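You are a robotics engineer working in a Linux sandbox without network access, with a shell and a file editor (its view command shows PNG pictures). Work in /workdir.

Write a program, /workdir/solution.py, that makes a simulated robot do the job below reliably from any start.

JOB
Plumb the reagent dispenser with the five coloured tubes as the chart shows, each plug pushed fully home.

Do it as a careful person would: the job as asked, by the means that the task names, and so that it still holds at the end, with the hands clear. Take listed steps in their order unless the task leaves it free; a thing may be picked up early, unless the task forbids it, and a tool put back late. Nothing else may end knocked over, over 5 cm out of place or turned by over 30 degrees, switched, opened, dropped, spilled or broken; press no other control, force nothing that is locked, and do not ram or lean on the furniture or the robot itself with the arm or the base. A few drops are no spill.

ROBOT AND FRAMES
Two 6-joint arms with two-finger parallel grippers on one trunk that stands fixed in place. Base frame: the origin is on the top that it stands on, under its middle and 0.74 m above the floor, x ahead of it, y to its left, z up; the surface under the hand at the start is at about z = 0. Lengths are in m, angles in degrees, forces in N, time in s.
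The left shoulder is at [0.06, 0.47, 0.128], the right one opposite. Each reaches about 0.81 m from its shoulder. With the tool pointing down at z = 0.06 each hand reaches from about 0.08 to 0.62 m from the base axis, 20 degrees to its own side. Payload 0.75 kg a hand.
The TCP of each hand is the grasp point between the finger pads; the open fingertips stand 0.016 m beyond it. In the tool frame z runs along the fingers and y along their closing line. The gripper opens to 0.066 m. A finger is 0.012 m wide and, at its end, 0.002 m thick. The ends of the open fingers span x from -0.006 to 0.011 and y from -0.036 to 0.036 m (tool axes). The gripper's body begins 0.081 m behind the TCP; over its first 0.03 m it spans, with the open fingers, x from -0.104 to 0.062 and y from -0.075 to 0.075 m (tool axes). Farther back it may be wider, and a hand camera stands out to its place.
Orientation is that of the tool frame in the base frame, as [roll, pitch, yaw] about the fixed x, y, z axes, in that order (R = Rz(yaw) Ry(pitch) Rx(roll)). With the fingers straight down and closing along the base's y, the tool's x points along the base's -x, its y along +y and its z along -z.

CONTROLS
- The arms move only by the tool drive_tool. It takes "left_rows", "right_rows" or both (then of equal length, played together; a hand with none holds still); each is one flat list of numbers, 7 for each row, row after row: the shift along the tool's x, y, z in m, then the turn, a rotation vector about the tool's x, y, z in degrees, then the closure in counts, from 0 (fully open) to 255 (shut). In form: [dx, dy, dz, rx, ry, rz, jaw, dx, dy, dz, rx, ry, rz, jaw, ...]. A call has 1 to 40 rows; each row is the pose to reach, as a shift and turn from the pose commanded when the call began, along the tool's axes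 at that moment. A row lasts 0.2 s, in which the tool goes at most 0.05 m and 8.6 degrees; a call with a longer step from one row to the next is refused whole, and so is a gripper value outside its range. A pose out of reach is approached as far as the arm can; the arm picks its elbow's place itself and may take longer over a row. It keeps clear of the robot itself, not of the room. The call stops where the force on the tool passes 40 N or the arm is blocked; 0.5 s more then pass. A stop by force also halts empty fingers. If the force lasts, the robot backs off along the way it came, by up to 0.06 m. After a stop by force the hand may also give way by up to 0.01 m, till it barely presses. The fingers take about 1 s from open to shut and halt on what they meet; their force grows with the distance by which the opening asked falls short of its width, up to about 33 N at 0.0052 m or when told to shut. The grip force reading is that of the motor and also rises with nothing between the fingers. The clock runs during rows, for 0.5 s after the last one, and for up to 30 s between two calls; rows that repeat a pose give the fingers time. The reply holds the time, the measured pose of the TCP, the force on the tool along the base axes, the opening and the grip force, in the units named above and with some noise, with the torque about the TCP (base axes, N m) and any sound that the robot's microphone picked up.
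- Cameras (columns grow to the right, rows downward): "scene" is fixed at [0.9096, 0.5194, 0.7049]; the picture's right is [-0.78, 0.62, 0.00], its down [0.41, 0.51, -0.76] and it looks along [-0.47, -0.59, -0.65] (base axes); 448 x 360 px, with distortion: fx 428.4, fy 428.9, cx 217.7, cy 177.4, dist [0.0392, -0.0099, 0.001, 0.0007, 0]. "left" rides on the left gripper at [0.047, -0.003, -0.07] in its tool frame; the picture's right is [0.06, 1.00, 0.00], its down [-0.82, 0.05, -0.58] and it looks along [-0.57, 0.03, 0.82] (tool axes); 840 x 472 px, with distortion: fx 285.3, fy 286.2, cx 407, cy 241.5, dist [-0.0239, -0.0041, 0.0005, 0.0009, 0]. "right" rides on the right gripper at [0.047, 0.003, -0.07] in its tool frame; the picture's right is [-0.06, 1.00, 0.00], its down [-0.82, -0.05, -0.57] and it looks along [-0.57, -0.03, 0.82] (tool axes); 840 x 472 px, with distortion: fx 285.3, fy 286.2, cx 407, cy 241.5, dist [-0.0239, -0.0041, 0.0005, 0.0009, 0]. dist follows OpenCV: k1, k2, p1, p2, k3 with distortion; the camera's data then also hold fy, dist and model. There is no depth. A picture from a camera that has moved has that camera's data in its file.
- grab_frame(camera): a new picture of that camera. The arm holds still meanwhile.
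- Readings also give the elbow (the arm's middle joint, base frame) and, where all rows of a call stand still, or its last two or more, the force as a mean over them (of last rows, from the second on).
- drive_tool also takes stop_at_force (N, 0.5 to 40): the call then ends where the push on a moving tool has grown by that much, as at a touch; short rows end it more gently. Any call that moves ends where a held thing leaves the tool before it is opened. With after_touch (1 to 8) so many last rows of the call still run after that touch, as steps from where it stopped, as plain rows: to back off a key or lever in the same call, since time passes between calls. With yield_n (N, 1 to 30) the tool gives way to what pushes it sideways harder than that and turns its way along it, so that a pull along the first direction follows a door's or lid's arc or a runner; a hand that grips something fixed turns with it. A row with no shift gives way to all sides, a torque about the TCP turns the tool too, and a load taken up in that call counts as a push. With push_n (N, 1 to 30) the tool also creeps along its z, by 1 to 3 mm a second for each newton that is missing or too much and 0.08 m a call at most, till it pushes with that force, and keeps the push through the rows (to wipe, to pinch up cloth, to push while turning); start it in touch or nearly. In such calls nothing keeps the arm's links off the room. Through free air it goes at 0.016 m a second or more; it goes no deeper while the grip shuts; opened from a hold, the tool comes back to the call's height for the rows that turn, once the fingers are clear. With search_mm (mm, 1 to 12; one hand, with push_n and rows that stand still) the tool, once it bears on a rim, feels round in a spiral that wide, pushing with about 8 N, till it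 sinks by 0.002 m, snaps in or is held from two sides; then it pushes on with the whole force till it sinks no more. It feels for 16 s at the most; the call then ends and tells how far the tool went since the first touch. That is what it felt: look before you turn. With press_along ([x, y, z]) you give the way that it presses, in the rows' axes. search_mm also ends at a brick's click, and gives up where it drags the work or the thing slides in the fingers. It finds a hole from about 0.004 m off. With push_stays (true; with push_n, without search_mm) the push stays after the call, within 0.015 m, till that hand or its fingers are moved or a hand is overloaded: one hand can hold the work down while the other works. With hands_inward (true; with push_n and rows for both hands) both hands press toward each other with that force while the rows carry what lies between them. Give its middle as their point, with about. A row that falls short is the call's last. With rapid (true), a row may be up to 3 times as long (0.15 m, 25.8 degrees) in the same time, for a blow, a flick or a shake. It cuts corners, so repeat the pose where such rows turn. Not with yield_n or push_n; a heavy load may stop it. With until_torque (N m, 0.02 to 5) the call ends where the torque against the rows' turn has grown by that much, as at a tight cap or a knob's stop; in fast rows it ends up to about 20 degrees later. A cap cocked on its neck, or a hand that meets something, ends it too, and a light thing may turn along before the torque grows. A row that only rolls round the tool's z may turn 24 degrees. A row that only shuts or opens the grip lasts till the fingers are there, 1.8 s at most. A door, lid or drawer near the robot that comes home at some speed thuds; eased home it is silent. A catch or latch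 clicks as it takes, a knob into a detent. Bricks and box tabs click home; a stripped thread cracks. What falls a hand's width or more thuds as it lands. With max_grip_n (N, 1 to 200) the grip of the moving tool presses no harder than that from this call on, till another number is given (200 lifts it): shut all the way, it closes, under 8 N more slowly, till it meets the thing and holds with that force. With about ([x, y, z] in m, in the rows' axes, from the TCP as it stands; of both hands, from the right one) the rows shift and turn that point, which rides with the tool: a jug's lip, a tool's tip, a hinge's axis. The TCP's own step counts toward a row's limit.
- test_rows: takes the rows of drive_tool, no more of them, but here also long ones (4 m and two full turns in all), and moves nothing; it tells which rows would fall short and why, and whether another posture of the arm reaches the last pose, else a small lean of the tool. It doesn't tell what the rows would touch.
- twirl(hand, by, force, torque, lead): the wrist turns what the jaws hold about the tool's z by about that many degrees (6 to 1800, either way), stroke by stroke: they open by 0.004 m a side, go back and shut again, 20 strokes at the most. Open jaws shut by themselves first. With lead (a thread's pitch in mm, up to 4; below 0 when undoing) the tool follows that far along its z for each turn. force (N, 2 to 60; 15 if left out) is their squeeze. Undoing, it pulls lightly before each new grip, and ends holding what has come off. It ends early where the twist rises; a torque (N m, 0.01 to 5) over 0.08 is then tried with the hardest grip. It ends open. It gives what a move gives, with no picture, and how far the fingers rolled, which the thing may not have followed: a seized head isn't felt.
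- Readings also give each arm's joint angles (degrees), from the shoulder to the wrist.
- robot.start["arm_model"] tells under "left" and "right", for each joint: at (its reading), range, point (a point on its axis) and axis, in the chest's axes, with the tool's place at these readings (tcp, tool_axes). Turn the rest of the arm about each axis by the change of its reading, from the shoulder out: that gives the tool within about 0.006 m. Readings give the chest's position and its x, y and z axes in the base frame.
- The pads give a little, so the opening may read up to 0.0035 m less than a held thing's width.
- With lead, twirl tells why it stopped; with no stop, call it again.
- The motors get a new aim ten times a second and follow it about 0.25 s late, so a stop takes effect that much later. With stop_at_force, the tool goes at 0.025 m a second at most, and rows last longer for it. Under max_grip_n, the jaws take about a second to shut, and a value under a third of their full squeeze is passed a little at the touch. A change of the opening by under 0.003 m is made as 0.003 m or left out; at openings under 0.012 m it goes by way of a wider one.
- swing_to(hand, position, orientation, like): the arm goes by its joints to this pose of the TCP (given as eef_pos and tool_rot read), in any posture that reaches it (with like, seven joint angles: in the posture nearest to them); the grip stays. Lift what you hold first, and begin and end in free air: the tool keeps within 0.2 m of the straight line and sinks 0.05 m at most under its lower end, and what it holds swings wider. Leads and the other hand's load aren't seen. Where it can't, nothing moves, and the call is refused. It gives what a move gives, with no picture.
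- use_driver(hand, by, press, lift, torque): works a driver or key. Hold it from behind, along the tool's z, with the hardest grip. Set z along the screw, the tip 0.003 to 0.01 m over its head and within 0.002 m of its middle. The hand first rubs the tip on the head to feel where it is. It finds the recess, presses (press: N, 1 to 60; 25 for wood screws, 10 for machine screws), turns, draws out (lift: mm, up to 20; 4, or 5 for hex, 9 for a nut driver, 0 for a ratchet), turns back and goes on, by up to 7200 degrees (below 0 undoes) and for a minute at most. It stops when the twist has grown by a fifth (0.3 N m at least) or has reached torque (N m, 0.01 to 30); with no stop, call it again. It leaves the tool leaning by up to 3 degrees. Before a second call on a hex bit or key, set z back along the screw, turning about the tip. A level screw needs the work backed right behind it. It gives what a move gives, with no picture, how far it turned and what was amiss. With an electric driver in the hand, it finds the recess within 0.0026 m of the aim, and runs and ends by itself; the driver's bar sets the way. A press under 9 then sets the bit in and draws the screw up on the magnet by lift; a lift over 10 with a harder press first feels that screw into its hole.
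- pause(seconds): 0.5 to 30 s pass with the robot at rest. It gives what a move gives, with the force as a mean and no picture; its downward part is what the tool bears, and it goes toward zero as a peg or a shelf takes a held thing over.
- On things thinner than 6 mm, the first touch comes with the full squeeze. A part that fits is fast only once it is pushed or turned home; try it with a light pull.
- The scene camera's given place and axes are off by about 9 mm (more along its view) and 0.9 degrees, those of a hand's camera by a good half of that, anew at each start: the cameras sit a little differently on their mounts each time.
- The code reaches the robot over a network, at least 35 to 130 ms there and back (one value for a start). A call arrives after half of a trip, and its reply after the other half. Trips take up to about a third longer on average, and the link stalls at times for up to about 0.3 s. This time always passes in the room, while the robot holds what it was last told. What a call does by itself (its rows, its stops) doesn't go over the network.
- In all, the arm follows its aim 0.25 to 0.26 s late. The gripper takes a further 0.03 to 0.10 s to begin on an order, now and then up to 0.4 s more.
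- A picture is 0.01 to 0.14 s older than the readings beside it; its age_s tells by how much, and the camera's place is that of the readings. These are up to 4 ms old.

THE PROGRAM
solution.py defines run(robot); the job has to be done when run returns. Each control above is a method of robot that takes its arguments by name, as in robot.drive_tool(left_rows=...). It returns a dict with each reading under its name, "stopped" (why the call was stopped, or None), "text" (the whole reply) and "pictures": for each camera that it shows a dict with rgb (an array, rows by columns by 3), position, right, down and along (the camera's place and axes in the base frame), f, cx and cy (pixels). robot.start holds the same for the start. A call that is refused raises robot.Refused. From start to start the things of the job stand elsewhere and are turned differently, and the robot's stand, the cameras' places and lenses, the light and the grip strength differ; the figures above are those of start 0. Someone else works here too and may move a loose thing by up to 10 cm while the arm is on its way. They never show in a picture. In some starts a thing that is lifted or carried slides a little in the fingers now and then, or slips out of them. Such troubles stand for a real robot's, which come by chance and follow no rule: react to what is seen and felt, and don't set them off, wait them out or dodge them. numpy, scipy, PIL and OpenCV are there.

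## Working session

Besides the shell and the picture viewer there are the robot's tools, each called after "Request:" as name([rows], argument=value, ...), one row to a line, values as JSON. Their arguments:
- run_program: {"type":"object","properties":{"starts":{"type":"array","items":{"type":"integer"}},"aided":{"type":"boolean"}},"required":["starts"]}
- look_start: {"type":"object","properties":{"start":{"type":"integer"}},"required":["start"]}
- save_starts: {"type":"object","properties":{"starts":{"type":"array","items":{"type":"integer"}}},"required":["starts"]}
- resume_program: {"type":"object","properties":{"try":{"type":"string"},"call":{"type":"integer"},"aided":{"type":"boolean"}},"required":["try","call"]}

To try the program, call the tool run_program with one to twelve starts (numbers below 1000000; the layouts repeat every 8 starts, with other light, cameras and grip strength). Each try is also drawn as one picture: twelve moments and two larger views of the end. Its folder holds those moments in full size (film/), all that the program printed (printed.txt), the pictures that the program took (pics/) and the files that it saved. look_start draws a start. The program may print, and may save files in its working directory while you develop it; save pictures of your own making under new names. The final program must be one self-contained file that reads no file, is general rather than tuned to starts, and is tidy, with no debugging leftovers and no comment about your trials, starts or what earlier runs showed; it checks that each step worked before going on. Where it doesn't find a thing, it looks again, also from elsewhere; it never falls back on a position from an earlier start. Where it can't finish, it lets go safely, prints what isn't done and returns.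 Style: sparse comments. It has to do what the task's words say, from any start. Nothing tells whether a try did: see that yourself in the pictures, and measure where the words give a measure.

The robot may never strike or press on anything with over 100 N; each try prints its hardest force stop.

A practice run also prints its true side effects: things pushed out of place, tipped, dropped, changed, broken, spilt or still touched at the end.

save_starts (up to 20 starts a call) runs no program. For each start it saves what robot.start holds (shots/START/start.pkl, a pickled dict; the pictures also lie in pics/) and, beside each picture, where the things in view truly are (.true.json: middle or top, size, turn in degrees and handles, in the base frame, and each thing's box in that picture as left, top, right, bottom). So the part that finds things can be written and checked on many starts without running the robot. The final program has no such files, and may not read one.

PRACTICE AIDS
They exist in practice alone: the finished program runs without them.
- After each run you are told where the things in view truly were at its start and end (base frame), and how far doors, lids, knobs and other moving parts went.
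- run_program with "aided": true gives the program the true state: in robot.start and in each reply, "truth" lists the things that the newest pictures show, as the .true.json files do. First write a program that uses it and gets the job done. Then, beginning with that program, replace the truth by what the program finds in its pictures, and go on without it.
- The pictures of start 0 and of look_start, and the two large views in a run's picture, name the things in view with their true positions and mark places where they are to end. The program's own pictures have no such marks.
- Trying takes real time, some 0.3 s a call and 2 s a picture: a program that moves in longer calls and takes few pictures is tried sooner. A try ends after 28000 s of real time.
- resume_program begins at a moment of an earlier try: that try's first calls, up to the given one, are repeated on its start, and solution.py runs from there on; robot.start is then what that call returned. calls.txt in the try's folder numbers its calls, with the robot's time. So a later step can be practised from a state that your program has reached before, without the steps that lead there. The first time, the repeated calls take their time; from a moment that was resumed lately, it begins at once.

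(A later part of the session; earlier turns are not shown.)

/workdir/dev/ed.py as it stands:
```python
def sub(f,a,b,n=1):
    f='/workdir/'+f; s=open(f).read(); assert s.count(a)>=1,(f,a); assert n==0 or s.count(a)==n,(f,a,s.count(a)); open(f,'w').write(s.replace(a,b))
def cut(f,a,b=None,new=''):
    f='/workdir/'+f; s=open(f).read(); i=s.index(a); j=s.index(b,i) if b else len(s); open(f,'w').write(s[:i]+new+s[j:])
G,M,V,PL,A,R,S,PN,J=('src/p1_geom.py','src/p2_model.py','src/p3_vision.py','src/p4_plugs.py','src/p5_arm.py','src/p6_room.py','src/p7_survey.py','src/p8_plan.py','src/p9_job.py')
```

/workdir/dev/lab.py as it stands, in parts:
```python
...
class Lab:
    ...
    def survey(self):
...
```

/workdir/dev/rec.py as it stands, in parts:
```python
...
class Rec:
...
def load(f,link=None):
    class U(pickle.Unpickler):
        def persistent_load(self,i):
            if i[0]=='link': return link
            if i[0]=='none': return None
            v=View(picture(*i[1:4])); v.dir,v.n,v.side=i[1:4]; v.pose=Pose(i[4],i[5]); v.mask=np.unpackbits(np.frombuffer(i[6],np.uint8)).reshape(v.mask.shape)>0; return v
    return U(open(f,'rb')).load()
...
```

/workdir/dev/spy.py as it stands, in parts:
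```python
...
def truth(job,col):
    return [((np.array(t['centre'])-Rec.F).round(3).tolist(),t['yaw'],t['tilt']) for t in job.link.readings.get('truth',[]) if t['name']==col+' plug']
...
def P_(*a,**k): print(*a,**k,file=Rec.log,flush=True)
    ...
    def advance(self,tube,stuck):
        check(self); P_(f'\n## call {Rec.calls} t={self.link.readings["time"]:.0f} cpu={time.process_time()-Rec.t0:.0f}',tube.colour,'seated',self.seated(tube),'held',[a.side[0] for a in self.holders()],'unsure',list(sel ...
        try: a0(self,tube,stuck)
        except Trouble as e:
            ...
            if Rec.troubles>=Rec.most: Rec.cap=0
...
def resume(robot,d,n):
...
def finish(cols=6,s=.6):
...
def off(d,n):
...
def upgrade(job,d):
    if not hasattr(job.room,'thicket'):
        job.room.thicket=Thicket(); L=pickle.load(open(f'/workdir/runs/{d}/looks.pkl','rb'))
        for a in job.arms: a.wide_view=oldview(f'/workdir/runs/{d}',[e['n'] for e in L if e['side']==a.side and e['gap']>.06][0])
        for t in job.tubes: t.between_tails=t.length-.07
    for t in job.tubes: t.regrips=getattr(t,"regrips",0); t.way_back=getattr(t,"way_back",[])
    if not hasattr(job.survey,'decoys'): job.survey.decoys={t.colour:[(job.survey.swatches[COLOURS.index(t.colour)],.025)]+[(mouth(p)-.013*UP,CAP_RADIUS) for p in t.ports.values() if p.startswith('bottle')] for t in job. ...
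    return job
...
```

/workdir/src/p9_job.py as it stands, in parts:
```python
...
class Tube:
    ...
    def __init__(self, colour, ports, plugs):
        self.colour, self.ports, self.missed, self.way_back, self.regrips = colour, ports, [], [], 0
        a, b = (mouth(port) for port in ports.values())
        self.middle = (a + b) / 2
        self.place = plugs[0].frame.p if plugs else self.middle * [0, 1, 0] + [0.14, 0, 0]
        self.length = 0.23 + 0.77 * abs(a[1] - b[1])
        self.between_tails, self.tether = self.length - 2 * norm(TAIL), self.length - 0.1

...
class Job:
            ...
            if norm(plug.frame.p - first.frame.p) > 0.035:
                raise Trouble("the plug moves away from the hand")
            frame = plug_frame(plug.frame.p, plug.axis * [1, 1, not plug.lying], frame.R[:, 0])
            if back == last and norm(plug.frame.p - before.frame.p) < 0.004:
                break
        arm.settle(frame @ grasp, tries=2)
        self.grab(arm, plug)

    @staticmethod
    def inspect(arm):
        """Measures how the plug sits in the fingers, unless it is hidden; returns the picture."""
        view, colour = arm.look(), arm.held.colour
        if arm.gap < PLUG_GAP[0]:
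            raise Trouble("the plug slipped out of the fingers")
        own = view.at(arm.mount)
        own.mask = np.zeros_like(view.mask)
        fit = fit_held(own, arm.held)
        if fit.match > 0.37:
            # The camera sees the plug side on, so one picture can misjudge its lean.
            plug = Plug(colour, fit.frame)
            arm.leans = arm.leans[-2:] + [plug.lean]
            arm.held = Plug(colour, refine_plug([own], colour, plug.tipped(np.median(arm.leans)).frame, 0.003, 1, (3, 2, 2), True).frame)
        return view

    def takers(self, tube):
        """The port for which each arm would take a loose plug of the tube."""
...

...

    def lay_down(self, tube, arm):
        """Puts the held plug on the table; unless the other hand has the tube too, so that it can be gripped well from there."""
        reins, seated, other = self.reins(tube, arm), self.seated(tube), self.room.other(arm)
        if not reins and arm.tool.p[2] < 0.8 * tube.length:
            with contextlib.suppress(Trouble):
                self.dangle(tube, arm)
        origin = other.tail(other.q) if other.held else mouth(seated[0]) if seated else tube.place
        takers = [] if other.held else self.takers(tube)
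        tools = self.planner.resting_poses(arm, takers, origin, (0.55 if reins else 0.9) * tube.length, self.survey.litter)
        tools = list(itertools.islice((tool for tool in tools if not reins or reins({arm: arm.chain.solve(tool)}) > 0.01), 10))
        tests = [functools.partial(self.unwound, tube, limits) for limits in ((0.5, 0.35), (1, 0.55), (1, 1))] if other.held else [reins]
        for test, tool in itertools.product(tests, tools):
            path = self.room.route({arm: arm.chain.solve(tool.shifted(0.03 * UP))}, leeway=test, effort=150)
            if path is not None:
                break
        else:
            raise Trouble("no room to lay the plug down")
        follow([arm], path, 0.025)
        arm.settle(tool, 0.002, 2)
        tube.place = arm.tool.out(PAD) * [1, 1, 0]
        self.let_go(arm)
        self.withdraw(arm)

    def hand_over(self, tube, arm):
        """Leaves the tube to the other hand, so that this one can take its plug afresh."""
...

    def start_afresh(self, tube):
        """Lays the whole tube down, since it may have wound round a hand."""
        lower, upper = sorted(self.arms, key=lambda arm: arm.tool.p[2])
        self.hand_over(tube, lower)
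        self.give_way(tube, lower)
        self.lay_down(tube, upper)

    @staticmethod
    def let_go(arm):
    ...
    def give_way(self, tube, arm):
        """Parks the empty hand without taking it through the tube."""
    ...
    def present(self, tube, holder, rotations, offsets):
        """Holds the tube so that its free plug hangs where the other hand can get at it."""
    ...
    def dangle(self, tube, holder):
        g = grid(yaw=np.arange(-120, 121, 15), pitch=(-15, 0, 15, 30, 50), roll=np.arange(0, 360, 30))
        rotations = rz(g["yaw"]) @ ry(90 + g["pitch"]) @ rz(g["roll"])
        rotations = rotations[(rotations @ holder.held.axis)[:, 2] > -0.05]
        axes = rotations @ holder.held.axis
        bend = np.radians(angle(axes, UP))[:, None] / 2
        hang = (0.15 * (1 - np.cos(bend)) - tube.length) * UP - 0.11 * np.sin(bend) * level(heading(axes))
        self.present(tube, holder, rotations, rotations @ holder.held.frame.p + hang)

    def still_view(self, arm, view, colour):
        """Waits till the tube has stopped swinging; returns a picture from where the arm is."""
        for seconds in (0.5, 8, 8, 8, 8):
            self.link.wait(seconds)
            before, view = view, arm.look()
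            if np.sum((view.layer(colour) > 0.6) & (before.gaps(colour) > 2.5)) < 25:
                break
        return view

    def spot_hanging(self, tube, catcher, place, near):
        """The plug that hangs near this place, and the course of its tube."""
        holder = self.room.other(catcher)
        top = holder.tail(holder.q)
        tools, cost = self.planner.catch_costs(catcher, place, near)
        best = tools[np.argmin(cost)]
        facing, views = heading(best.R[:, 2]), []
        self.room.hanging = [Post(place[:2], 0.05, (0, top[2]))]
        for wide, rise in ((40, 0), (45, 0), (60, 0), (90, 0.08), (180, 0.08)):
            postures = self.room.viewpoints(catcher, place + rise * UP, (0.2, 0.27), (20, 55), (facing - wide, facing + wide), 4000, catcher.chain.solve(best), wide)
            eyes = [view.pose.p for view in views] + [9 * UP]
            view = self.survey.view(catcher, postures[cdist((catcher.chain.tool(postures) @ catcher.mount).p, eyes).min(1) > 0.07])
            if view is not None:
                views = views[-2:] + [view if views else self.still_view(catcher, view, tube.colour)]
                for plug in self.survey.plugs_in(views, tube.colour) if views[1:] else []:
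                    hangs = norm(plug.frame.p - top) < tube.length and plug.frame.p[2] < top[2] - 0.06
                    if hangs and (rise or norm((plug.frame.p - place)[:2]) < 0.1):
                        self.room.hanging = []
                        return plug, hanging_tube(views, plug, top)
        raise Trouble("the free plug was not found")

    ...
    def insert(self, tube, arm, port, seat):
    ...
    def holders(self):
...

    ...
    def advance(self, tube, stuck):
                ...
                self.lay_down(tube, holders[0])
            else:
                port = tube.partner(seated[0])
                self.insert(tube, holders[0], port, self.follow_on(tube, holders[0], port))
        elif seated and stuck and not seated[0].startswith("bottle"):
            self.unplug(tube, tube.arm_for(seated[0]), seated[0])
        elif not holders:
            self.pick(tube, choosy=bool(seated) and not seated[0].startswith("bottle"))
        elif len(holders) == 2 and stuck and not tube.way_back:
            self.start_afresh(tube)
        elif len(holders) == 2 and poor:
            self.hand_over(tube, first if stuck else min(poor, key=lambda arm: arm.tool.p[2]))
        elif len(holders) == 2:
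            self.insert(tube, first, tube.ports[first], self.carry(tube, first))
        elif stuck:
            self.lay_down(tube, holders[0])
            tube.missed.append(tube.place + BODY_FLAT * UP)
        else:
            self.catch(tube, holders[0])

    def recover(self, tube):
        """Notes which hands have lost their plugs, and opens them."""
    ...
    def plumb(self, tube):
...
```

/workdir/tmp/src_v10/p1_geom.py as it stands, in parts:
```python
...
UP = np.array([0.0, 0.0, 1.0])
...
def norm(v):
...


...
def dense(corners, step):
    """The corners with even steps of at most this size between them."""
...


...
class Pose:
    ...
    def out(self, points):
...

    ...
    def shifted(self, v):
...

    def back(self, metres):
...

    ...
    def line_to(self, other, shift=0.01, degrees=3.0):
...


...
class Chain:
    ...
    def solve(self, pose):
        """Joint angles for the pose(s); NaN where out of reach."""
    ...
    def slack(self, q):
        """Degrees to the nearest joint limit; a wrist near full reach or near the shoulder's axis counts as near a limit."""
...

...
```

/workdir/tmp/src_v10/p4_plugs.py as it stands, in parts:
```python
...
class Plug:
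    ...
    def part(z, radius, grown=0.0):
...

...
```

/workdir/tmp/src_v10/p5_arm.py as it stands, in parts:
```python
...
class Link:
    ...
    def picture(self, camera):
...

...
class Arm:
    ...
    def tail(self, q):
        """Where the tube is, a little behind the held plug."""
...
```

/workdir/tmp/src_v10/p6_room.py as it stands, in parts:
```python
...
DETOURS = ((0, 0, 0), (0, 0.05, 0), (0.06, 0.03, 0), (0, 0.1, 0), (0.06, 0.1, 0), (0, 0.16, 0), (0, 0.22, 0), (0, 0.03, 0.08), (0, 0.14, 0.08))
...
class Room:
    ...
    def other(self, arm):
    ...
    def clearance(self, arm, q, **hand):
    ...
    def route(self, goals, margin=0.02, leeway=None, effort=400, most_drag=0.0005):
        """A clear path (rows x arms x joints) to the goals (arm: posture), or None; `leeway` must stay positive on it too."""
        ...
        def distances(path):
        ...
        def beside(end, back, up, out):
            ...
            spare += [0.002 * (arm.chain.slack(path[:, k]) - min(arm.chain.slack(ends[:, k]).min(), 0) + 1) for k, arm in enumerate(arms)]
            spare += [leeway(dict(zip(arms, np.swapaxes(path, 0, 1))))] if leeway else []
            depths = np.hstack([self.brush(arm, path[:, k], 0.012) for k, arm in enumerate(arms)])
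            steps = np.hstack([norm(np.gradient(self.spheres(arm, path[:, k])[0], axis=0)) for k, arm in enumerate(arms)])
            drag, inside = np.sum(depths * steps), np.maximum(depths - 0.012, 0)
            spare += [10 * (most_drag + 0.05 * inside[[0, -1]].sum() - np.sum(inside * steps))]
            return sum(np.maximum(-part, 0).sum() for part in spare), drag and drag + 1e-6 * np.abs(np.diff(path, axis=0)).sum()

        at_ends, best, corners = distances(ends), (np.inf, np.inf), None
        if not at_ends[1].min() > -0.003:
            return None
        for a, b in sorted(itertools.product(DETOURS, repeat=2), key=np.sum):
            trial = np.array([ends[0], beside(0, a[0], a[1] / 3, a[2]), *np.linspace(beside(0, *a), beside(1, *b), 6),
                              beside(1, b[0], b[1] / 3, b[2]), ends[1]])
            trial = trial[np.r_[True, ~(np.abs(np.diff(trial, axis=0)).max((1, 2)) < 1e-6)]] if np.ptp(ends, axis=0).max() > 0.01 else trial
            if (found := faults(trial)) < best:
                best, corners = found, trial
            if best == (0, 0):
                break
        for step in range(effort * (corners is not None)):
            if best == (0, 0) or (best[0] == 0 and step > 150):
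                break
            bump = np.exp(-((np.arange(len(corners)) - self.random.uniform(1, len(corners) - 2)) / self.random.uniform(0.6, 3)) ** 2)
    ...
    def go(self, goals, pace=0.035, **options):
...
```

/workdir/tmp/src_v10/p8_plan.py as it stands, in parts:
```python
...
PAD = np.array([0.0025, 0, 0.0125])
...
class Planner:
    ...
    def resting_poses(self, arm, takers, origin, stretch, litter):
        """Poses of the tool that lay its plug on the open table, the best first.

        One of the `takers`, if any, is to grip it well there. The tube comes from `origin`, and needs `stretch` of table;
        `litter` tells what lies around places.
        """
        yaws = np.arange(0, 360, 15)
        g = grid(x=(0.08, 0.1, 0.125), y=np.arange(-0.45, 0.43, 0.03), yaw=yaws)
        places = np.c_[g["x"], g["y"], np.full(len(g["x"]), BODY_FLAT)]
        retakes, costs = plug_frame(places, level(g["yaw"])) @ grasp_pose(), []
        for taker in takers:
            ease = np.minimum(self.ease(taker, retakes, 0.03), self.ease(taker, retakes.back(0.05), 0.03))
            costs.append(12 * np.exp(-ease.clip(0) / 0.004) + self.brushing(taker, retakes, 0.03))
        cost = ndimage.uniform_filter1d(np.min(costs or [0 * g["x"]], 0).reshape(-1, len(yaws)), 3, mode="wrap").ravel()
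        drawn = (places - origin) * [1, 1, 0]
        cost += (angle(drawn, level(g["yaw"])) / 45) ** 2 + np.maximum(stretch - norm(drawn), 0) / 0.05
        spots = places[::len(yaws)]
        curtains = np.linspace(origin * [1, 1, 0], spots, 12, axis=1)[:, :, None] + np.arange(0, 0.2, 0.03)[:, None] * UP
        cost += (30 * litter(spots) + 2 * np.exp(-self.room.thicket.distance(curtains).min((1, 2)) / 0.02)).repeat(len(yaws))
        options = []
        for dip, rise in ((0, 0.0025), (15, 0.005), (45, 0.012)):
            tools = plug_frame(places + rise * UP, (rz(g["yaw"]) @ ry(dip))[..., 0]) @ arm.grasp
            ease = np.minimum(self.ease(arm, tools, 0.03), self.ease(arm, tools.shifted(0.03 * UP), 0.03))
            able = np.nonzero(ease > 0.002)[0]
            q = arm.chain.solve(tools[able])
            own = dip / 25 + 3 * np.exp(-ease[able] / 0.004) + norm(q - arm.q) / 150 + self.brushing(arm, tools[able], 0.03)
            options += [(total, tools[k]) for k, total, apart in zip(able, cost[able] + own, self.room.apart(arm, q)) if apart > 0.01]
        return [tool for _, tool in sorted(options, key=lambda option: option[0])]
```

```bash
cd /workdir; cut -c1-300 runs/059_start80/log.txt | head -30; cat runs/059_start80/calls.txt | sed -n 510,535p; ls runs/059_start80/film runs/059_start80/pics | head -40
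```

```text
## call 512 t=756 cpu=1 yellow seated [] held ['l', 'r'] unsure [] STUCK
 laid r [ 0.126 -0.45   0.01 ] -90 dip 0

## call 523 t=780 cpu=4 yellow seated [] held [] unsure [] 

 TROUBLE 532 the plug is no longer where it was [([0.363, -0.274, -0.733], -155.0, 90), ([0.331, -0.415, -0.73], 55.0, 107)] ['advance', 'pick', 'close_in']

## call 532 t=797 cpu=7 yellow seated [] held [] unsure [] 

 TROUBLE 559 no loose plug within reach [([0.363, -0.274, -0.733], -155.0, 90), ([0.331, -0.415, -0.73], 55.0, 107)] ['advance', 'pick']

## call 559 t=836 cpu=9 yellow seated [] held [] unsure [] STUCK

 TROUBLE 587 no loose plug within reach [([0.363, -0.274, -0.733], -155.0, 90), ([0.331, -0.415, -0.73], 55.0, 107)] ['advance', 'pick']

## call 587 t=894 cpu=12 yellow seated [] held [] unsure [] 

 TROUBLE 613 no loose plug within reach [([0.363, -0.274, -0.733], -155.0, 90), ([0.331, -0.415, -0.73], 55.0, 107)] ['advance', 'pick']

## call 613 t=940 cpu=15 yellow seated [] held [] unsure [] 

 TROUBLE 640 no loose plug within reach [([0.363, -0.274, -0.733], -155.0, 90), ([0.331, -0.415, -0.73], 55.0, 107)] ['advance', 'pick']

## call 640 t=989 cpu=18 yellow seated [] held [] unsure [] STUCK
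 <OFF c646 [ 0.2  1.  -1.7  0.7  1.2 -0.3] >
 TROUBLE 667 no loose plug within reach [([0.363, -0.274, -0.733], -155.0, 90), ([0.331, -0.415, -0.73], 55.0, 107)] ['advance', 'pick']

## call 667 t=1034 cpu=20 yellow seated [] held [] unsure [] 
510 752.4 s swing_to
511 753.6 s drive_tool
512 756.1 s drive_tool
513 757.2 s drive_tool
514 758.5 s drive_tool
515 765.5 s drive_tool
516 772.4 s drive_tool
517 773.9 s drive_tool
518 774.8 s drive_tool
519 776.1 s drive_tool
520 777.3 s drive_tool
521 778.4 s drive_tool
522 779.4 s drive_tool
523 780.4 s drive_tool
524 782.0 s drive_tool
525 783.4 s drive_tool
526 783.5 s grab_frame
527 785.9 s drive_tool
528 786.0 s grab_frame
529 789.0 s drive_tool
530 796.2 s drive_tool
531 797.0 s drive_tool
532 797.1 s grab_frame
533 800.5 s drive_tool
534 801.6 s drive_tool
535 801.7 s grab_frame
runs/059_start80/film:
00_0s.png
01_42s.png
02_67s.png
03_135s.png
04_188s.png
05_266s.png
06_328s.png
07_455s.png
08_626s.png
09_813s.png
10_908s.png
11_1034s.png

runs/059_start80/pics:
575_right.json
575_right.png
577_right.json
577_right.png
581_right.json
581_right.png
584_right.json
584_right.png
586_right.json
586_right.png
588_right.json
588_right.png
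593_left.json
593_left.png
596_right.json
596_right.png
598_right.json
598_right.png
601_left.json
601_left.png
604_right.json
604_right.png
607_left.json
607_left.png
609_left.json
```

View /workdir/runs/059_start80/film.png

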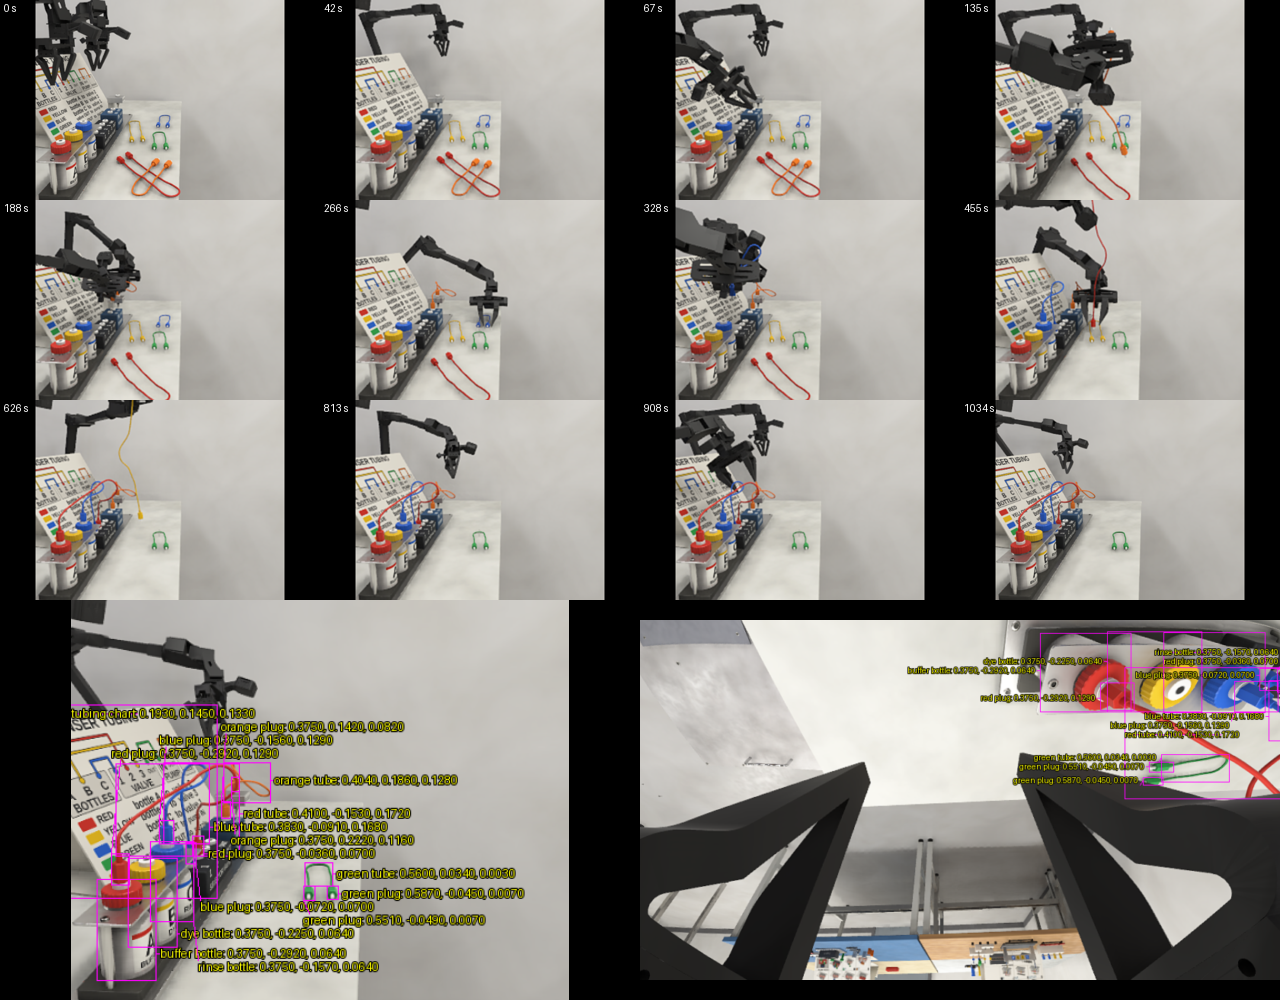

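```bash
cd /workdir/dev; cat > k29.py <<'E'
from spy import *
job=off('058_start80',514); tube=next(t for t in job.tubes if t.colour=='yellow'); l,r=job.arms
print(tube.length,tube.place,r.tool.p,r.held.frame.p)
for seed in range(2):
    tools=job.planner.resting_poses(r,job.takers(tube),tube.place,.9*tube.length,job.survey.litter)
    for tool in tools[:4]:
        path=job.room.route({r:r.chain.solve(tool.shifted(.03*UP))},effort=150)
        print('rest',tool.out(PAD).round(3),None if path is None else len(path))
        if path is not None:
            p=dense(path,3.)[:,0]; T=r.chain.tool(p)
            for k in range(0,len(p),max(len(p)//8,1)): print('   ',r.tail(p[k]).round(2),T[k].back(.1).p.round(2),T.R[k][:,2].round(1))
            break
    break
E
python k29.py; python - <<'E'
import json
d=json.load(open('/workdir/shots/0/pics/000_scene.true.json'))
for t in d['things']: print(t)
E
```

```text
0.40325 [ 0.1166 -0.0222  0.092 ] [ 0.225  -0.0449  0.4153] [0.0049 0.0001 0.0105]
rest [ 0.125 -0.449  0.006] 8
    [ 0.21 -0.03  0.4 ] [ 0.13 -0.07  0.39] [0.9 0.3 0.2]
    [ 0.24 -0.08  0.37] [ 0.16 -0.11  0.37] [1.  0.1 0.1]
    [ 0.26 -0.14  0.33] [ 0.17 -0.15  0.34] [ 1.  -0.1  0. ]
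    [ 0.27 -0.2   0.28] [ 0.18 -0.19  0.31] [ 1.  -0.2 -0.1]
    [ 0.27 -0.25  0.24] [ 0.19 -0.23  0.28] [ 0.9 -0.4 -0.3]
    [ 0.25 -0.3   0.2 ] [ 0.18 -0.27  0.25] [ 0.7 -0.5 -0.5]
    [ 0.22 -0.35  0.16] [ 0.17 -0.31  0.22] [ 0.5 -0.6 -0.6]
    [ 0.19 -0.38  0.12] [ 0.16 -0.34  0.2 ] [ 0.3 -0.6 -0.7]
    [ 0.14 -0.41  0.1 ] [ 0.13 -0.37  0.18] [ 0.1 -0.6 -0.8]
    [ 0.13 -0.42  0.06] [ 0.13 -0.38  0.14] [ 0.  -0.6 -0.8]
{'name': 'red tube', 'centre': [0.557, -0.225, 0.005], 'corners': [[0.48, -0.161, 0.007], [0.607, -0.3, 0.004], [0.631, -0.279, 0.002], [0.497, -0.134, 0.008]], 'top_z': 0.013, 'box': [105, 174, 184, 195]}
{'name': 'red plug', 'centre': [0.486, -0.119, 0.008], 'size': [0.014, 0.016, 0.04], 'yaw': -143.0, 'tilt': 90, 'foot_top_z': [-0.002, 0.018], 'box': [184, 191, 201, 200]}
{'name': 'red plug', 'centre': [0.468, -0.147, 0.007], 'size': [0.014, 0.016, 0.04], 'yaw': 143.0, 'tilt': 90, 'foot_top_z': [0.0, 0.014], 'box': [184, 183, 201, 190]}
{'name': 'yellow tube', 'centre': [0.462, 0.119, 0.003], 'corners': [[0.43, 0.202, 0.002], [0.467, 0.019, 0.007], [0.502, 0.027, 0.007], [0.459, 0.206, 0.002]], 'top_z': 0.007, 'box': [225, 225, 308, 281]}
{'name': 'yellow plug', 'centre': [0.506, 0.009, 0.007], 'size': [0.014, 0.016, 0.04], 'yaw': -62.0, 'tilt': 90, 'foot_top_z': [0.0, 0.014], 'box': [211, 226, 226, 236]}
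{'name': 'yellow plug', 'centre': [0.471, 0.001, 0.007], 'size': [0.014, 0.016, 0.04], 'yaw': -86.0, 'tilt': 90, 'foot_top_z': [0.0, 0.014], 'box': [221, 217, 237, 227]}
{'name': 'blue tube', 'centre': [0.563, 0.24, 0.003], 'corners': [[0.548, 0.291, 0.002], [0.545, 0.172, 0.007], [0.581, 0.172, 0.007], [0.578, 0.292, 0.002]], 'top_z': 0.007, 'box': [241, 289, 300, 350]}
{'name': 'blue plug', 'centre': [0.581, 0.153, 0.007], 'size': [0.014, 0.016, 0.04], 'yaw': -86.0, 'tilt': 90, 'foot_top_z': [0.0, 0.014], 'box': [227, 285, 242, 301]}
{'name': 'blue plug', 'centre': [0.545, 0.153, 0.007], 'size': [0.014, 0.016, 0.04], 'yaw': -86.0, 'tilt': 90, 'foot_top_z': [0.0, 0.014], 'box': [241, 276, 256, 292]}
{'name': 'green tube', 'centre': [0.56, 0.034, 0.003], 'corners': [[0.541, 0.084, 0.002], [0.549, -0.03, 0.007], [0.585, -0.027, 0.007], [0.568, 0.086, 0.002]], 'top_z': 0.007, 'box': [179, 229, 228, 269]}
{'name': 'green plug', 'centre': [0.587, -0.046, 0.007], 'size': [0.014, 0.016, 0.04], 'yaw': -82.0, 'tilt': 90, 'foot_top_z': [0.0, 0.014], 'box': [168, 227, 182, 239]}
{'name': 'green plug', 'centre': [0.551, -0.049, 0.007], 'size': [0.014, 0.016, 0.04], 'yaw': -72.0, 'tilt': 90, 'foot_top_z': [0.0, 0.014], 'box': [180, 219, 194, 231]}
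{'name': 'orange tube', 'centre': [0.555, -0.241, 0.006], 'corners': [[0.527, -0.289, 0.003], [0.551, -0.297, 0.002], [0.593, -0.181, 0.008], [0.559, -0.171, 0.008]], 'top_z': 0.009, 'box': [130, 168, 156, 200]}
{'name': 'orange plug', 'centre': [0.6, -0.163, 0.008], 'size': [0.014, 0.016, 0.04], 'yaw': 154.0, 'tilt': 89, 'foot_top_z': [-0.001, 0.016], 'box': [137, 200, 147, 213]}
{'name': 'orange plug', 'centre': [0.567, -0.154, 0.008], 'size': [0.014, 0.016, 0.04], 'yaw': 157.0, 'tilt': 90, 'foot_top_z': [-0.002, 0.018], 'box': [152, 195, 160, 209]}
{'name': 'rinse bottle', 'centre': [0.375, -0.157, 0.064], 'size': [0.056, 0.056, 0.111], 'yaw': 90.0, 'tilt': 0, 'foot_top_z': [0.008, 0.119], 'box': [208, 132, 228, 173]}
```

```bash
cd /workdir; grep -n "def line_to" -A8 src/p1_geom.py; grep -n "^def dense" -A8 src/p1_geom.py; grep -n "def solve" -A32 src/p1_geom.py
```

```text
139:    def line_to(self, other, shift=0.01, degrees=3.0):
140-        step = self.step_to(other)
141-        count = int(np.ceil(max(norm(step[:3]) / shift, np.degrees(norm(step[3:])) / degrees, 1)))
142-        part = np.arange(1, count + 1)[:, None] / count
143-        return Pose(self.p + part * step[:3], turn(part * step[3:]) @ self.R)
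144-
145-
146-class Box:
147-    def __init__(self, x, y, z, frame=Pose()):
91:def dense(corners, step):
92-    """The corners with even steps of at most this size between them."""
93-    return np.concatenate([corners[:1]] + [np.linspace(a, b, int(np.abs(b - a).max() / step) + 2)[1:] for a, b in zip(corners, corners[1:])])
94-
95-
96-def spaced(points, least):
97-    """The points, less each that is nearer than this to one kept before it."""
98-    kept = []
99-    for point in points:
273:    def solve(self, pose):
274-        """Joint angles for the pose(s); NaN where out of reach."""
275-        pose = self.shoulder.inverse() @ pose
276-        w = pose.p - HAND * pose.R[..., 2]
277-        upper = norm(UPPER_ARM)
278-        crank = np.degrees(np.arctan2(UPPER_ARM[0], UPPER_ARM[2]))
279-        cosine = (np.sum(w * w, -1) - upper ** 2 - FOREARM ** 2) / (2 * upper * FOREARM)
280-        bend = np.arccos(np.where(np.abs(cosine) < 1, cosine, np.nan))
281-        lean = np.arctan2(norm(w[..., :2]), w[..., 2]) - np.arctan2(FOREARM * np.sin(bend), upper + FOREARM * np.cos(bend))
282-        lean, bend = np.degrees(lean) - crank, np.degrees(bend) + crank
283-        m = np.swapaxes(rz(heading(w)) @ ry(lean + bend), -1, -2) @ pose.R
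284-        return np.stack([self.sign * heading(w), lean, bend,
285-                         self.sign * np.degrees(np.arctan2(m[..., 1, 2], m[..., 0, 2])),
286-                         np.degrees(np.arccos(np.clip(m[..., 2, 2], -1, 1))),
287-                         self.sign * np.degrees(np.arctan2(m[..., 2, 1], -m[..., 2, 0]))], -1) - self.offsets
288-
289-    def slack(self, q):
290-        """Degrees to the nearest joint limit; a wrist near full reach or near the shoulder's axis counts as near a limit."""
291-        wrist = self.shoulder.into(self.links(q)[2])
292-        out = np.sum(wrist * level(self.sign * q[..., 0]), -1)
293-        reach = 400 * np.minimum(LONGEST_REACH - norm(wrist), out - 0.06)
294-        return np.nan_to_num(np.minimum(np.minimum(q - self.low, self.high - q).min(-1), reach), nan=-180.0)
295-
296-    def spheres(self, q, gap):
297-        """Centres and radii of spheres that cover the arm, without the fingertips."""
298-        upper, elbow, wrist, tool = self.links(q)
299-        hand, radii = hand_spheres(gap)
300-        hand = tool.p[..., None, :] + hand @ np.swapaxes(tool.R, -1, -2)
301-        fore = wrist[..., None, :] + np.linspace(0, 1, 9)[:, None] * (elbow - wrist)[..., None, :]
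302-        rod = self.shoulder.p + np.linspace(0.12, 0.3, 6)[:, None] * upper[..., None, :, 2]
303-        return np.concatenate([hand, fore, rod], -2), np.r_[radii, [0.04] * 7, 0.05, 0.055, [0.03] * 5, 0.045]
304-
305-    def slop(self, q):
```

```bash
cd /workdir; python - <<'E'
import sys; sys.path.insert(0,'/workdir/dev')
from ed import *
sub(R,'''        at_ends, best, corners = distances(ends), (np.inf, np.inf), None
        if not at_ends[1].min() > -0.003:
            return None
        for a, b in sorted(itertools.product(DETOURS, repeat=2), key=np.sum):
            trial = np.array([ends[0], beside(0, a[0], a[1] / 3, a[2]), *np.linspace(beside(0, *a), beside(1, *b), 6),
                              beside(1, b[0], b[1] / 3, b[2]), ends[1]])
''','''        def drafts():
            for a, b in sorted(itertools.product(DETOURS, repeat=2), key=np.sum):
                yield np.array([ends[0], beside(0, a[0], a[1] / 3, a[2]), *np.linspace(beside(0, *a), beside(1, *b), 6),
                                beside(1, b[0], b[1] / 3, b[2]), ends[1]])
            if leeway and len(arms) == 1:
                line = arms[0].chain.solve(arms[0].tool.line_to(arms[0].chain.tool(ends[1, 0]), 0.06, 25))
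                yield np.array([ends[0], *line[:, None], ends[1]])

        at_ends, best, corners = distances(ends), (np.inf, np.inf), None
        if not at_ends[1].min() > -0.003:
            return None
        for trial in drafts():
''')
sub(J,'''    def lay_down(self, tube, arm):
''','''    @staticmethod
    def over_table(arm, paths):
        """A test for paths on which a tube that trails from the hand comes down between the dispenser and the table's edge."""
        tails = arm.tail(paths[arm])
        off = np.abs(tails[:, 0] - 0.12)
        return np.maximum((off[[0, -1]] + 0.004 - 0.15 * norm(tails[:, None] - tails[[0, -1]])).max(1), 0.04) - off

    def lay_down(self, tube, arm):
''')
sub(J,'''        tests = [functools.partial(self.unwound, tube, limits) for limits in ((0.5, 0.35), (1, 0.55), (1, 1))] if other.held else [reins]
''','''        tests = [reins or functools.partial(self.over_table, arm)]
        if other.held:
            tests = [functools.partial(self.unwound, tube, limits) for limits in ((0.5, 0.35), (1, 0.55), (1, 1))]
''')
sub(J,"(0.55 if reins else 0.9) * tube.length","(0.55 if reins else 0.8) * tube.length")
sub(PN,'''np.maximum(stretch - norm(drawn), 0) / 0.05
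''','''np.maximum(stretch - norm(drawn), 0) / 0.05 + np.abs(g["y"]).clip(0.33) / 0.07
''')
E
cd dev; cat > k29.py <<'E'
from spy import *
import functools
for d,n in (('058_start80',514),('058_start80',557),('058_start80',628),('058_start80',450)):
  job=off(d,n); tube=next(t for t in job.tubes if t.colour=='yellow'); r=job.holders()[0]
  print(d,n,r.side,tube.length,tube.place,r.tool.p)
  tools=job.planner.resting_poses(r,job.takers(tube),tube.place,.8*tube.length,job.survey.litter)
  for tool in tools[:10]:
        t=time.time(); path=job.room.route({r:r.chain.solve(tool.shifted(.03*UP))},effort=150,leeway=functools.partial(job.over_table,r))
        print('rest',tool.out(PAD).round(3),None if path is None else len(path),round(time.time()-t,1))
        if path is not None:
            p=dense(path,3.)[:,0]; T=r.chain.tool(p)
            for k in range(0,len(p),max(len(p)//6,1)): print('   ',r.tail(p[k]).round(2),T[k].back(.1).p.round(2),T.R[k][:,2].round(1))
            break
E
python k29.py
```

```text
058_start80 514 right 0.40325 [ 0.1166 -0.0222  0.092 ] [ 0.225  -0.0449  0.4153]
rest [ 0.125 -0.449  0.006] 11 0.3
    [ 0.21 -0.03  0.4 ] [ 0.13 -0.07  0.39] [0.9 0.3 0.2]
    [ 0.19 -0.06  0.38] [ 0.11 -0.1   0.38] [1.  0.2 0.1]
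    [ 0.18 -0.11  0.36] [ 0.1  -0.14  0.37] [ 1.   0.1 -0. ]
    [ 0.17 -0.19  0.37] [ 0.08 -0.2   0.39] [ 1.  -0.1 -0.2]
    [ 0.14 -0.29  0.37] [ 0.06 -0.28  0.41] [ 0.9 -0.3 -0.3]
    [ 0.15 -0.31  0.22] [ 0.1  -0.29  0.29] [ 0.6 -0.4 -0.6]
    [ 0.15 -0.38  0.1 ] [ 0.12 -0.34  0.19] [ 0.3 -0.6 -0.8]
058_start80 557 right 0.40325 [ 0.1157 -0.0281  0.0919] [ 0.2158 -0.0549  0.4197]
rest [ 0.125 -0.449  0.007] 11 0.5
    [ 0.2  -0.04  0.41] [ 0.12 -0.08  0.39] [0.9 0.2 0.3]
    [ 0.19 -0.11  0.35] [ 0.1  -0.13  0.36] [1. 0. 0.]
    [ 0.14 -0.22  0.41] [ 0.05 -0.21  0.43] [ 1.  -0.3 -0.1]
    [ 0.13 -0.27  0.39] [ 0.05 -0.26  0.43] [ 0.9 -0.4 -0.3]
    [ 0.16 -0.33  0.29] [ 0.1  -0.3   0.35] [ 0.7 -0.5 -0.6]
    [ 0.14 -0.4   0.2 ] [ 0.11 -0.36  0.28] [ 0.3 -0.6 -0.8]
058_start80 628 right 0.40325 [ 0.1202 -0.0569  0.1632] [ 0.2206 -0.0925  0.4931]
rest [ 0.125 -0.449  0.007] 11 0.5
    [ 0.21 -0.08  0.48] [ 0.13 -0.12  0.47] [0.9 0.2 0.3]
    [ 0.19 -0.13  0.45] [ 0.1  -0.16  0.45] [1.  0.1 0.1]
    [ 0.18 -0.19  0.36] [ 0.09 -0.2   0.39] [ 1.  -0.2 -0.2]
    [ 0.17 -0.26  0.28] [ 0.09 -0.25  0.33] [ 0.8 -0.4 -0.5]
    [ 0.14 -0.34  0.23] [ 0.09 -0.31  0.3 ] [ 0.5 -0.6 -0.7]
    [ 0.11 -0.41  0.15] [ 0.09 -0.36  0.22] [ 0.1 -0.7 -0.7]
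058_start80 450 left 0.40325 [0.11 0.06 0.07] [0.1032 0.0437 0.4905]
rest [0.125 0.419 0.01 ] 6 0.0
    [0.1  0.04 0.46] [0.08 0.14 0.46] [ 0.3 -0.9  0.3]
    [0.1  0.05 0.36] [0.09 0.14 0.39] [ 0.2 -1.  -0.1]
    [0.09 0.07 0.26] [0.1  0.15 0.32] [ 0.1 -0.9 -0.4]
    [0.09 0.13 0.18] [0.11 0.18 0.25] [ 0.1 -0.6 -0.8]
    [0.09 0.19 0.11] [0.12 0.23 0.19] [ 0.  -0.3 -1. ]
    [0.1  0.27 0.06] [0.12 0.29 0.15] [-0.   0.1 -1. ]
    [0.12 0.36 0.04] [0.12 0.34 0.13] [-0.   0.5 -0.8]
```

View /workdir/runs/059_start80/pics/575_right.png

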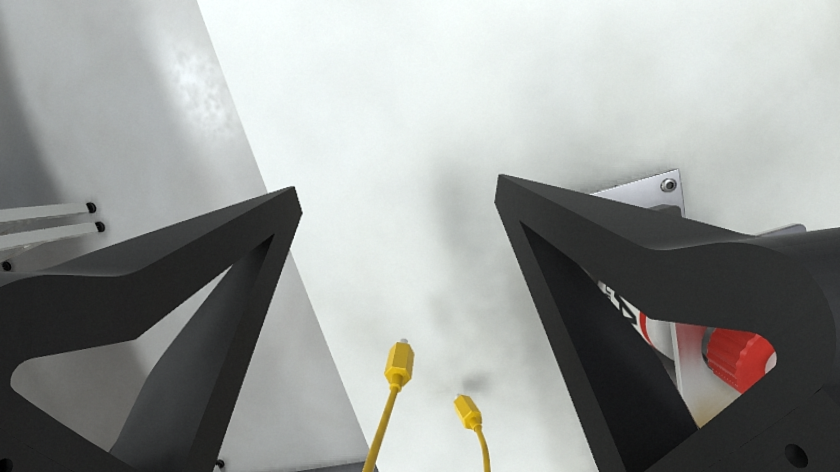

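```bash
cd /workdir; cat > tmp/top.py <<'E'
import json,glob,cv2,numpy as np,sys
ims=[]
for f in sorted(glob.glob('/workdir/runs/059_start80/pics/*.png'))[:12]:
    c=json.load(open(f[:-4]+'.json')); im=cv2.imread(f)
    Y,X=np.meshgrid(np.arange(-.9,.8,.004),np.arange(-.35,.45,.004)); P=np.stack([X+.375,Y,0*X],-1)-c['position']
    z=P@c['along']; u=c['f']*(P@c['right'])/z+c['cx']; v=c['f']*(P@c['down'])/z+c['cy']; u[z<.02]=-1
    o=cv2.remap(im,np.float32(u),np.float32(v),1)
    for y in np.arange(-.8,.8,.1): cv2.line(o,(int((y+.9)/.004),0),(int((y+.9)/.004),8 if abs(y)>.01 else 25),(0,0,255),1)
    for x in np.arange(-.3,.45,.1): cv2.line(o,(0,int((x+.35)/.004)),(8 if abs(x)>.01 else 25,int((x+.35)/.004)),(0,0,255),1)
    ims.append(o)
cv2.imwrite('/workdir/tmp/m.png',np.vstack([np.hstack(ims[i:i+3]) for i in range(0,12,3)]))
E
python tmp/top.py
```

```text
(no output)
```

View /workdir/tmp/m.png

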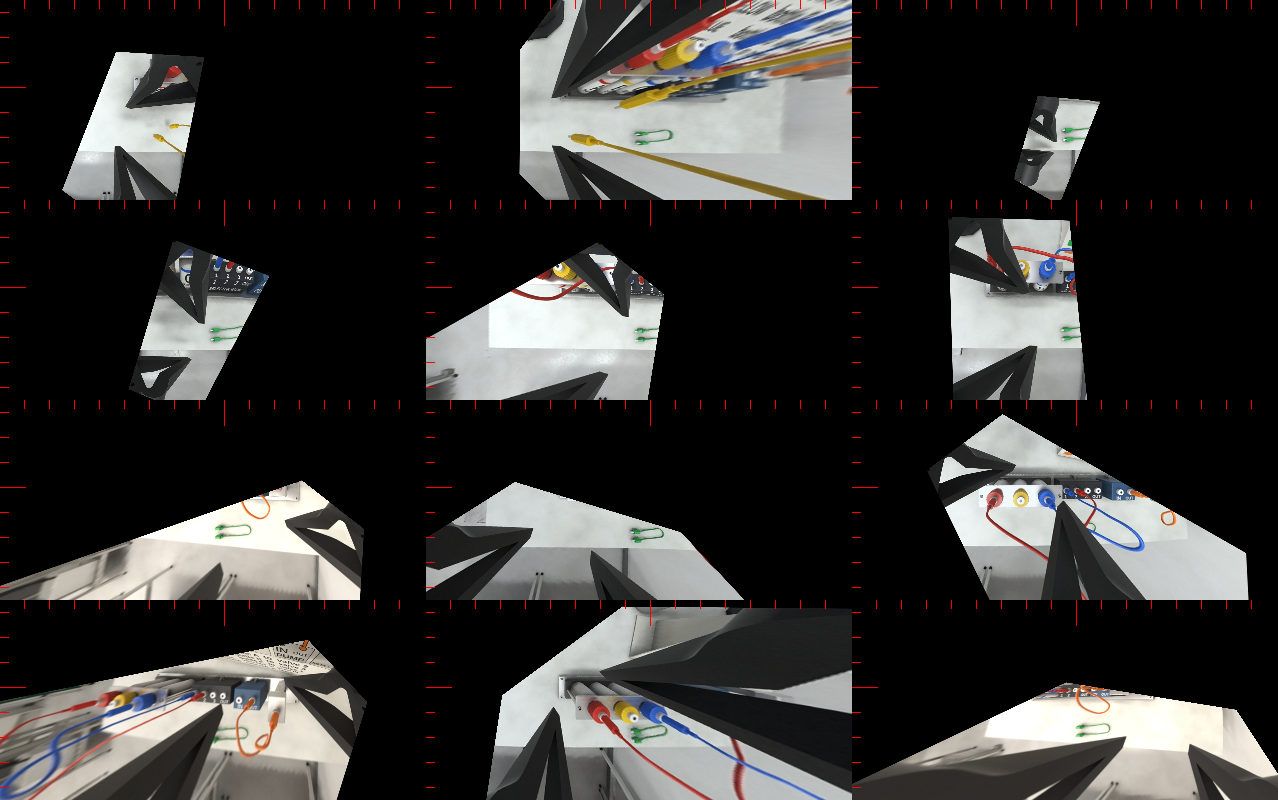

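```bash
cd /workdir; python - <<'E'
import sys; sys.path.insert(0,'/workdir/dev')
from ed import *
sub(J,'''        elif len(holders) == 2 and stuck and not tube.way_back:
            self.start_afresh(tube)
        elif len(holders) == 2 and poor:
            self.hand_over(tube, first if stuck else min(poor, key=lambda arm: arm.tool.p[2]))
''','''        elif len(holders) == 2 and poor:
            self.hand_over(tube, first if stuck and tube.way_back else min(poor, key=lambda arm: arm.tool.p[2]))
''')
sub(J,'''    def start_afresh(self, tube):
        """Lays the whole tube down, since it may have wound round a hand."""
        lower, upper = sorted(self.arms, key=lambda arm: arm.tool.p[2])
        self.hand_over(tube, lower)
        self.give_way(tube, lower)
        self.lay_down(tube, upper)

''','')
sub(J,'''        self.present(tube, holder, rotations, rotations @ holder.held.frame.p + hang)
''','''        self.present(tube, holder, rotations, rotations @ holder.held.frame.p + hang)
        if tube.may_be_wound:
            self.shed(holder)
            tube.may_be_wound = False

    def shed(self, arm):
        """Rolls the raised hand to both sides, so that a loop of the tube slides off it."""
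        rolls = arm.q + np.arange(-100, 101, 5)[:, None] * np.eye(6)[5]
        rolls = rolls[(arm.chain.slack(rolls) > min(arm.chain.slack(arm.q), 3) - 1) & (self.room.clearance(arm, rolls) > 0.01)]
        for q in [rolls[0], rolls[-1], arm.q] if len(rolls) else []:
            self.room.go({arm: q})
            self.link.wait(1)
''')
sub(J,'''        self.colour, self.ports, self.missed, self.way_back, self.regrips = colour, ports, [], [], 0
''','''        self.colour, self.ports = colour, ports
        self.missed, self.way_back, self.regrips, self.may_be_wound = [], [], 0, False
''')
sub(J,'''        self.room.hanging = []
        self.room.part()
''','''        self.room.hanging, tube.may_be_wound = [], tube.may_be_wound or bool(self.holders())
        self.room.part()
''')
E
sed -i 's/t.way_back=getattr(t,"way_back",\[\])/&; t.may_be_wound=getattr(t,"may_be_wound",False)/' dev/spy.py
cat > dev/r7.py <<'E'
from spy import *
def run(robot):
    job=resume(robot,'058_start80',512); Rec.cap=512+130; Rec.most=3
    s0=Job.shed
    def shed(self,arm):
        def snap(t):
            v=self.link.picture('scene'); o=self.room.other(arm); P_(t,arm.q.round(),truth(self,'yellow'))
        snap('before'); g0=self.link.wait
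        def wait(s): g0(s); snap('roll')
        self.link.wait=wait; s0(self,arm); del self.link.wait
    Job.shed=shed
    try:
        tube=next(t for t in job.tubes if t.colour=='yellow'); tube.may_be_wound=True
        try: job.advance(tube,True)
        except Trouble as e: print('T',e); job.recover(tube)
        job.plumb(tube)
    except Exception: print('CAP' if Rec.calls>=Rec.cap else traceback.format_exc()[-900:])
    finish()
E
cd dev; python - <<'E'
from spy import *
job=off('058_start80',514); r=job.arms[1]; print(r.chain.low,r.chain.high,r.q)
E
```

```text
[-171. -100.   20. -171.   10. -171.] [171.  66. 174. 171. 122. 171.] [  46.661    34.1512   51.7779 -110.7791   33.6023  -15.0866]
```

Request:
resume_program(try="058_start80", call=512, aided=true)

```text
start 80: the program ran to its end; ended at 863 s after 80 calls; force stops 0; side effects: plumb yellow tube a is still touched; plumb yellow tube is still touched; picture: runs/060_start80/film.png
truly, at the start (base frame, m): red tube middle [0.557, -0.225, 0.005]; red plug middle [0.486, -0.119, 0.008], turned -143.0 degrees; red plug middle [0.468, -0.147, 0.007], turned 134.0 degrees; yellow tube middle [0.462, 0.119, 0.003]; yellow plug middle [0.506, 0.009, 0.007], turned -62.0 degrees; yellow plug middle [0.471, 0.001, 0.007], turned -86.0 degrees; blue tube middle [0.562, 0.24, 0.003]; blue plug middle [0.581, 0.153, 0.007], turned -86.0 degrees; blue plug middle [0.545, 0.153, 0.007], turned -86.0 degrees; green tube middle [0.56, 0.034, 0.003]; green plug middle [0.587, -0.045, 0.007], turned -82.0 degrees; green plug middle [0.551, -0.049, 0.007], turned -72.0 degrees; orange tube middle [0.555, -0.241, 0.006]; orange plug middle [0.6, -0.163, 0.008], turned 153.0 degrees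; orange plug middle [0.566, -0.154, 0.008], turned 158.0 degrees; rinse bottle middle [0.375, -0.157, 0.064], turned 90.0 degrees
truly, at the end (base frame, m): red tube middle [0.41, -0.153, 0.172]; red plug middle [0.375, -0.292, 0.129], turned -60.0 degrees; red plug middle [0.375, -0.036, 0.07], turned -130.0 degrees; yellow tube middle [0.359, -0.102, 0.207]; yellow plug middle [0.374, -0.227, 0.159], turned -65.0 degrees; yellow plug middle [0.375, 0.0, 0.07], turned 16.0 degrees; blue tube middle [0.383, -0.091, 0.168]; blue plug middle [0.375, -0.072, 0.07], turned -90.0 degrees; blue plug middle [0.375, -0.156, 0.129], turned -18.0 degrees; green tube middle [0.56, 0.034, 0.003]; green plug middle [0.587, -0.045, 0.007], turned -82.0 degrees; green plug middle [0.551, -0.049, 0.007], turned -72.0 degrees; orange tube middle [0.404, 0.186, 0.128]; orange plug middle [0.375, 0.222, 0.116], turned -65.0 degrees; orange plug middle [0.375, 0.142, 0.082], turned -7.0 degrees; dye bottle middle [0.375, -0.225, 0.064], turned 90.0 degrees
om.way({arm: arm.chain.solve((seat @ arm.grasp).shifted((HOVER + 0.02) * UP))}, leeway=self.reins(tube, arm)))
                 ~~~~~~~~~~~~~^^^^^^^^^^^^^^^^^^^^^^^^^^^^^^^^^^^^^^^^^^^^^^^^^^^^^^^^^^^^^^^^^^^^^^^^^^^^^^^^^^^^^^^^^^^^^^^^^^^^^^^
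  File "/workdir/src/p6_room.py", line 168, in way
    path = self.route(goals, most_drag=drag, **options)
  File "/workdir/src/p6_room.py", line 157, in route
    bump = np.exp(-((np.arange(len(corners)) - self.random.uniform(1, len(corners) - 2)) / self.random.uniform(0.6, 3)) ** 2)
                                               ~~~~~~~~~~~~~~~~~~~^^^^^^^^^^^^^^^^^^^^^
  File "numpy/random/_generator.pyx", line 1098, in numpy.random._generator.Generator.uniform
  File "numpy/random/_common.pyx", line 635, in numpy.random._common.cont
  File "numpy/random/_common.pyx", line 433, in numpy.random._common.check_constraint
ValueError: high - low < 0

MB 304 calls 592 cpu 14 pecks [1] homes [0.1]
```

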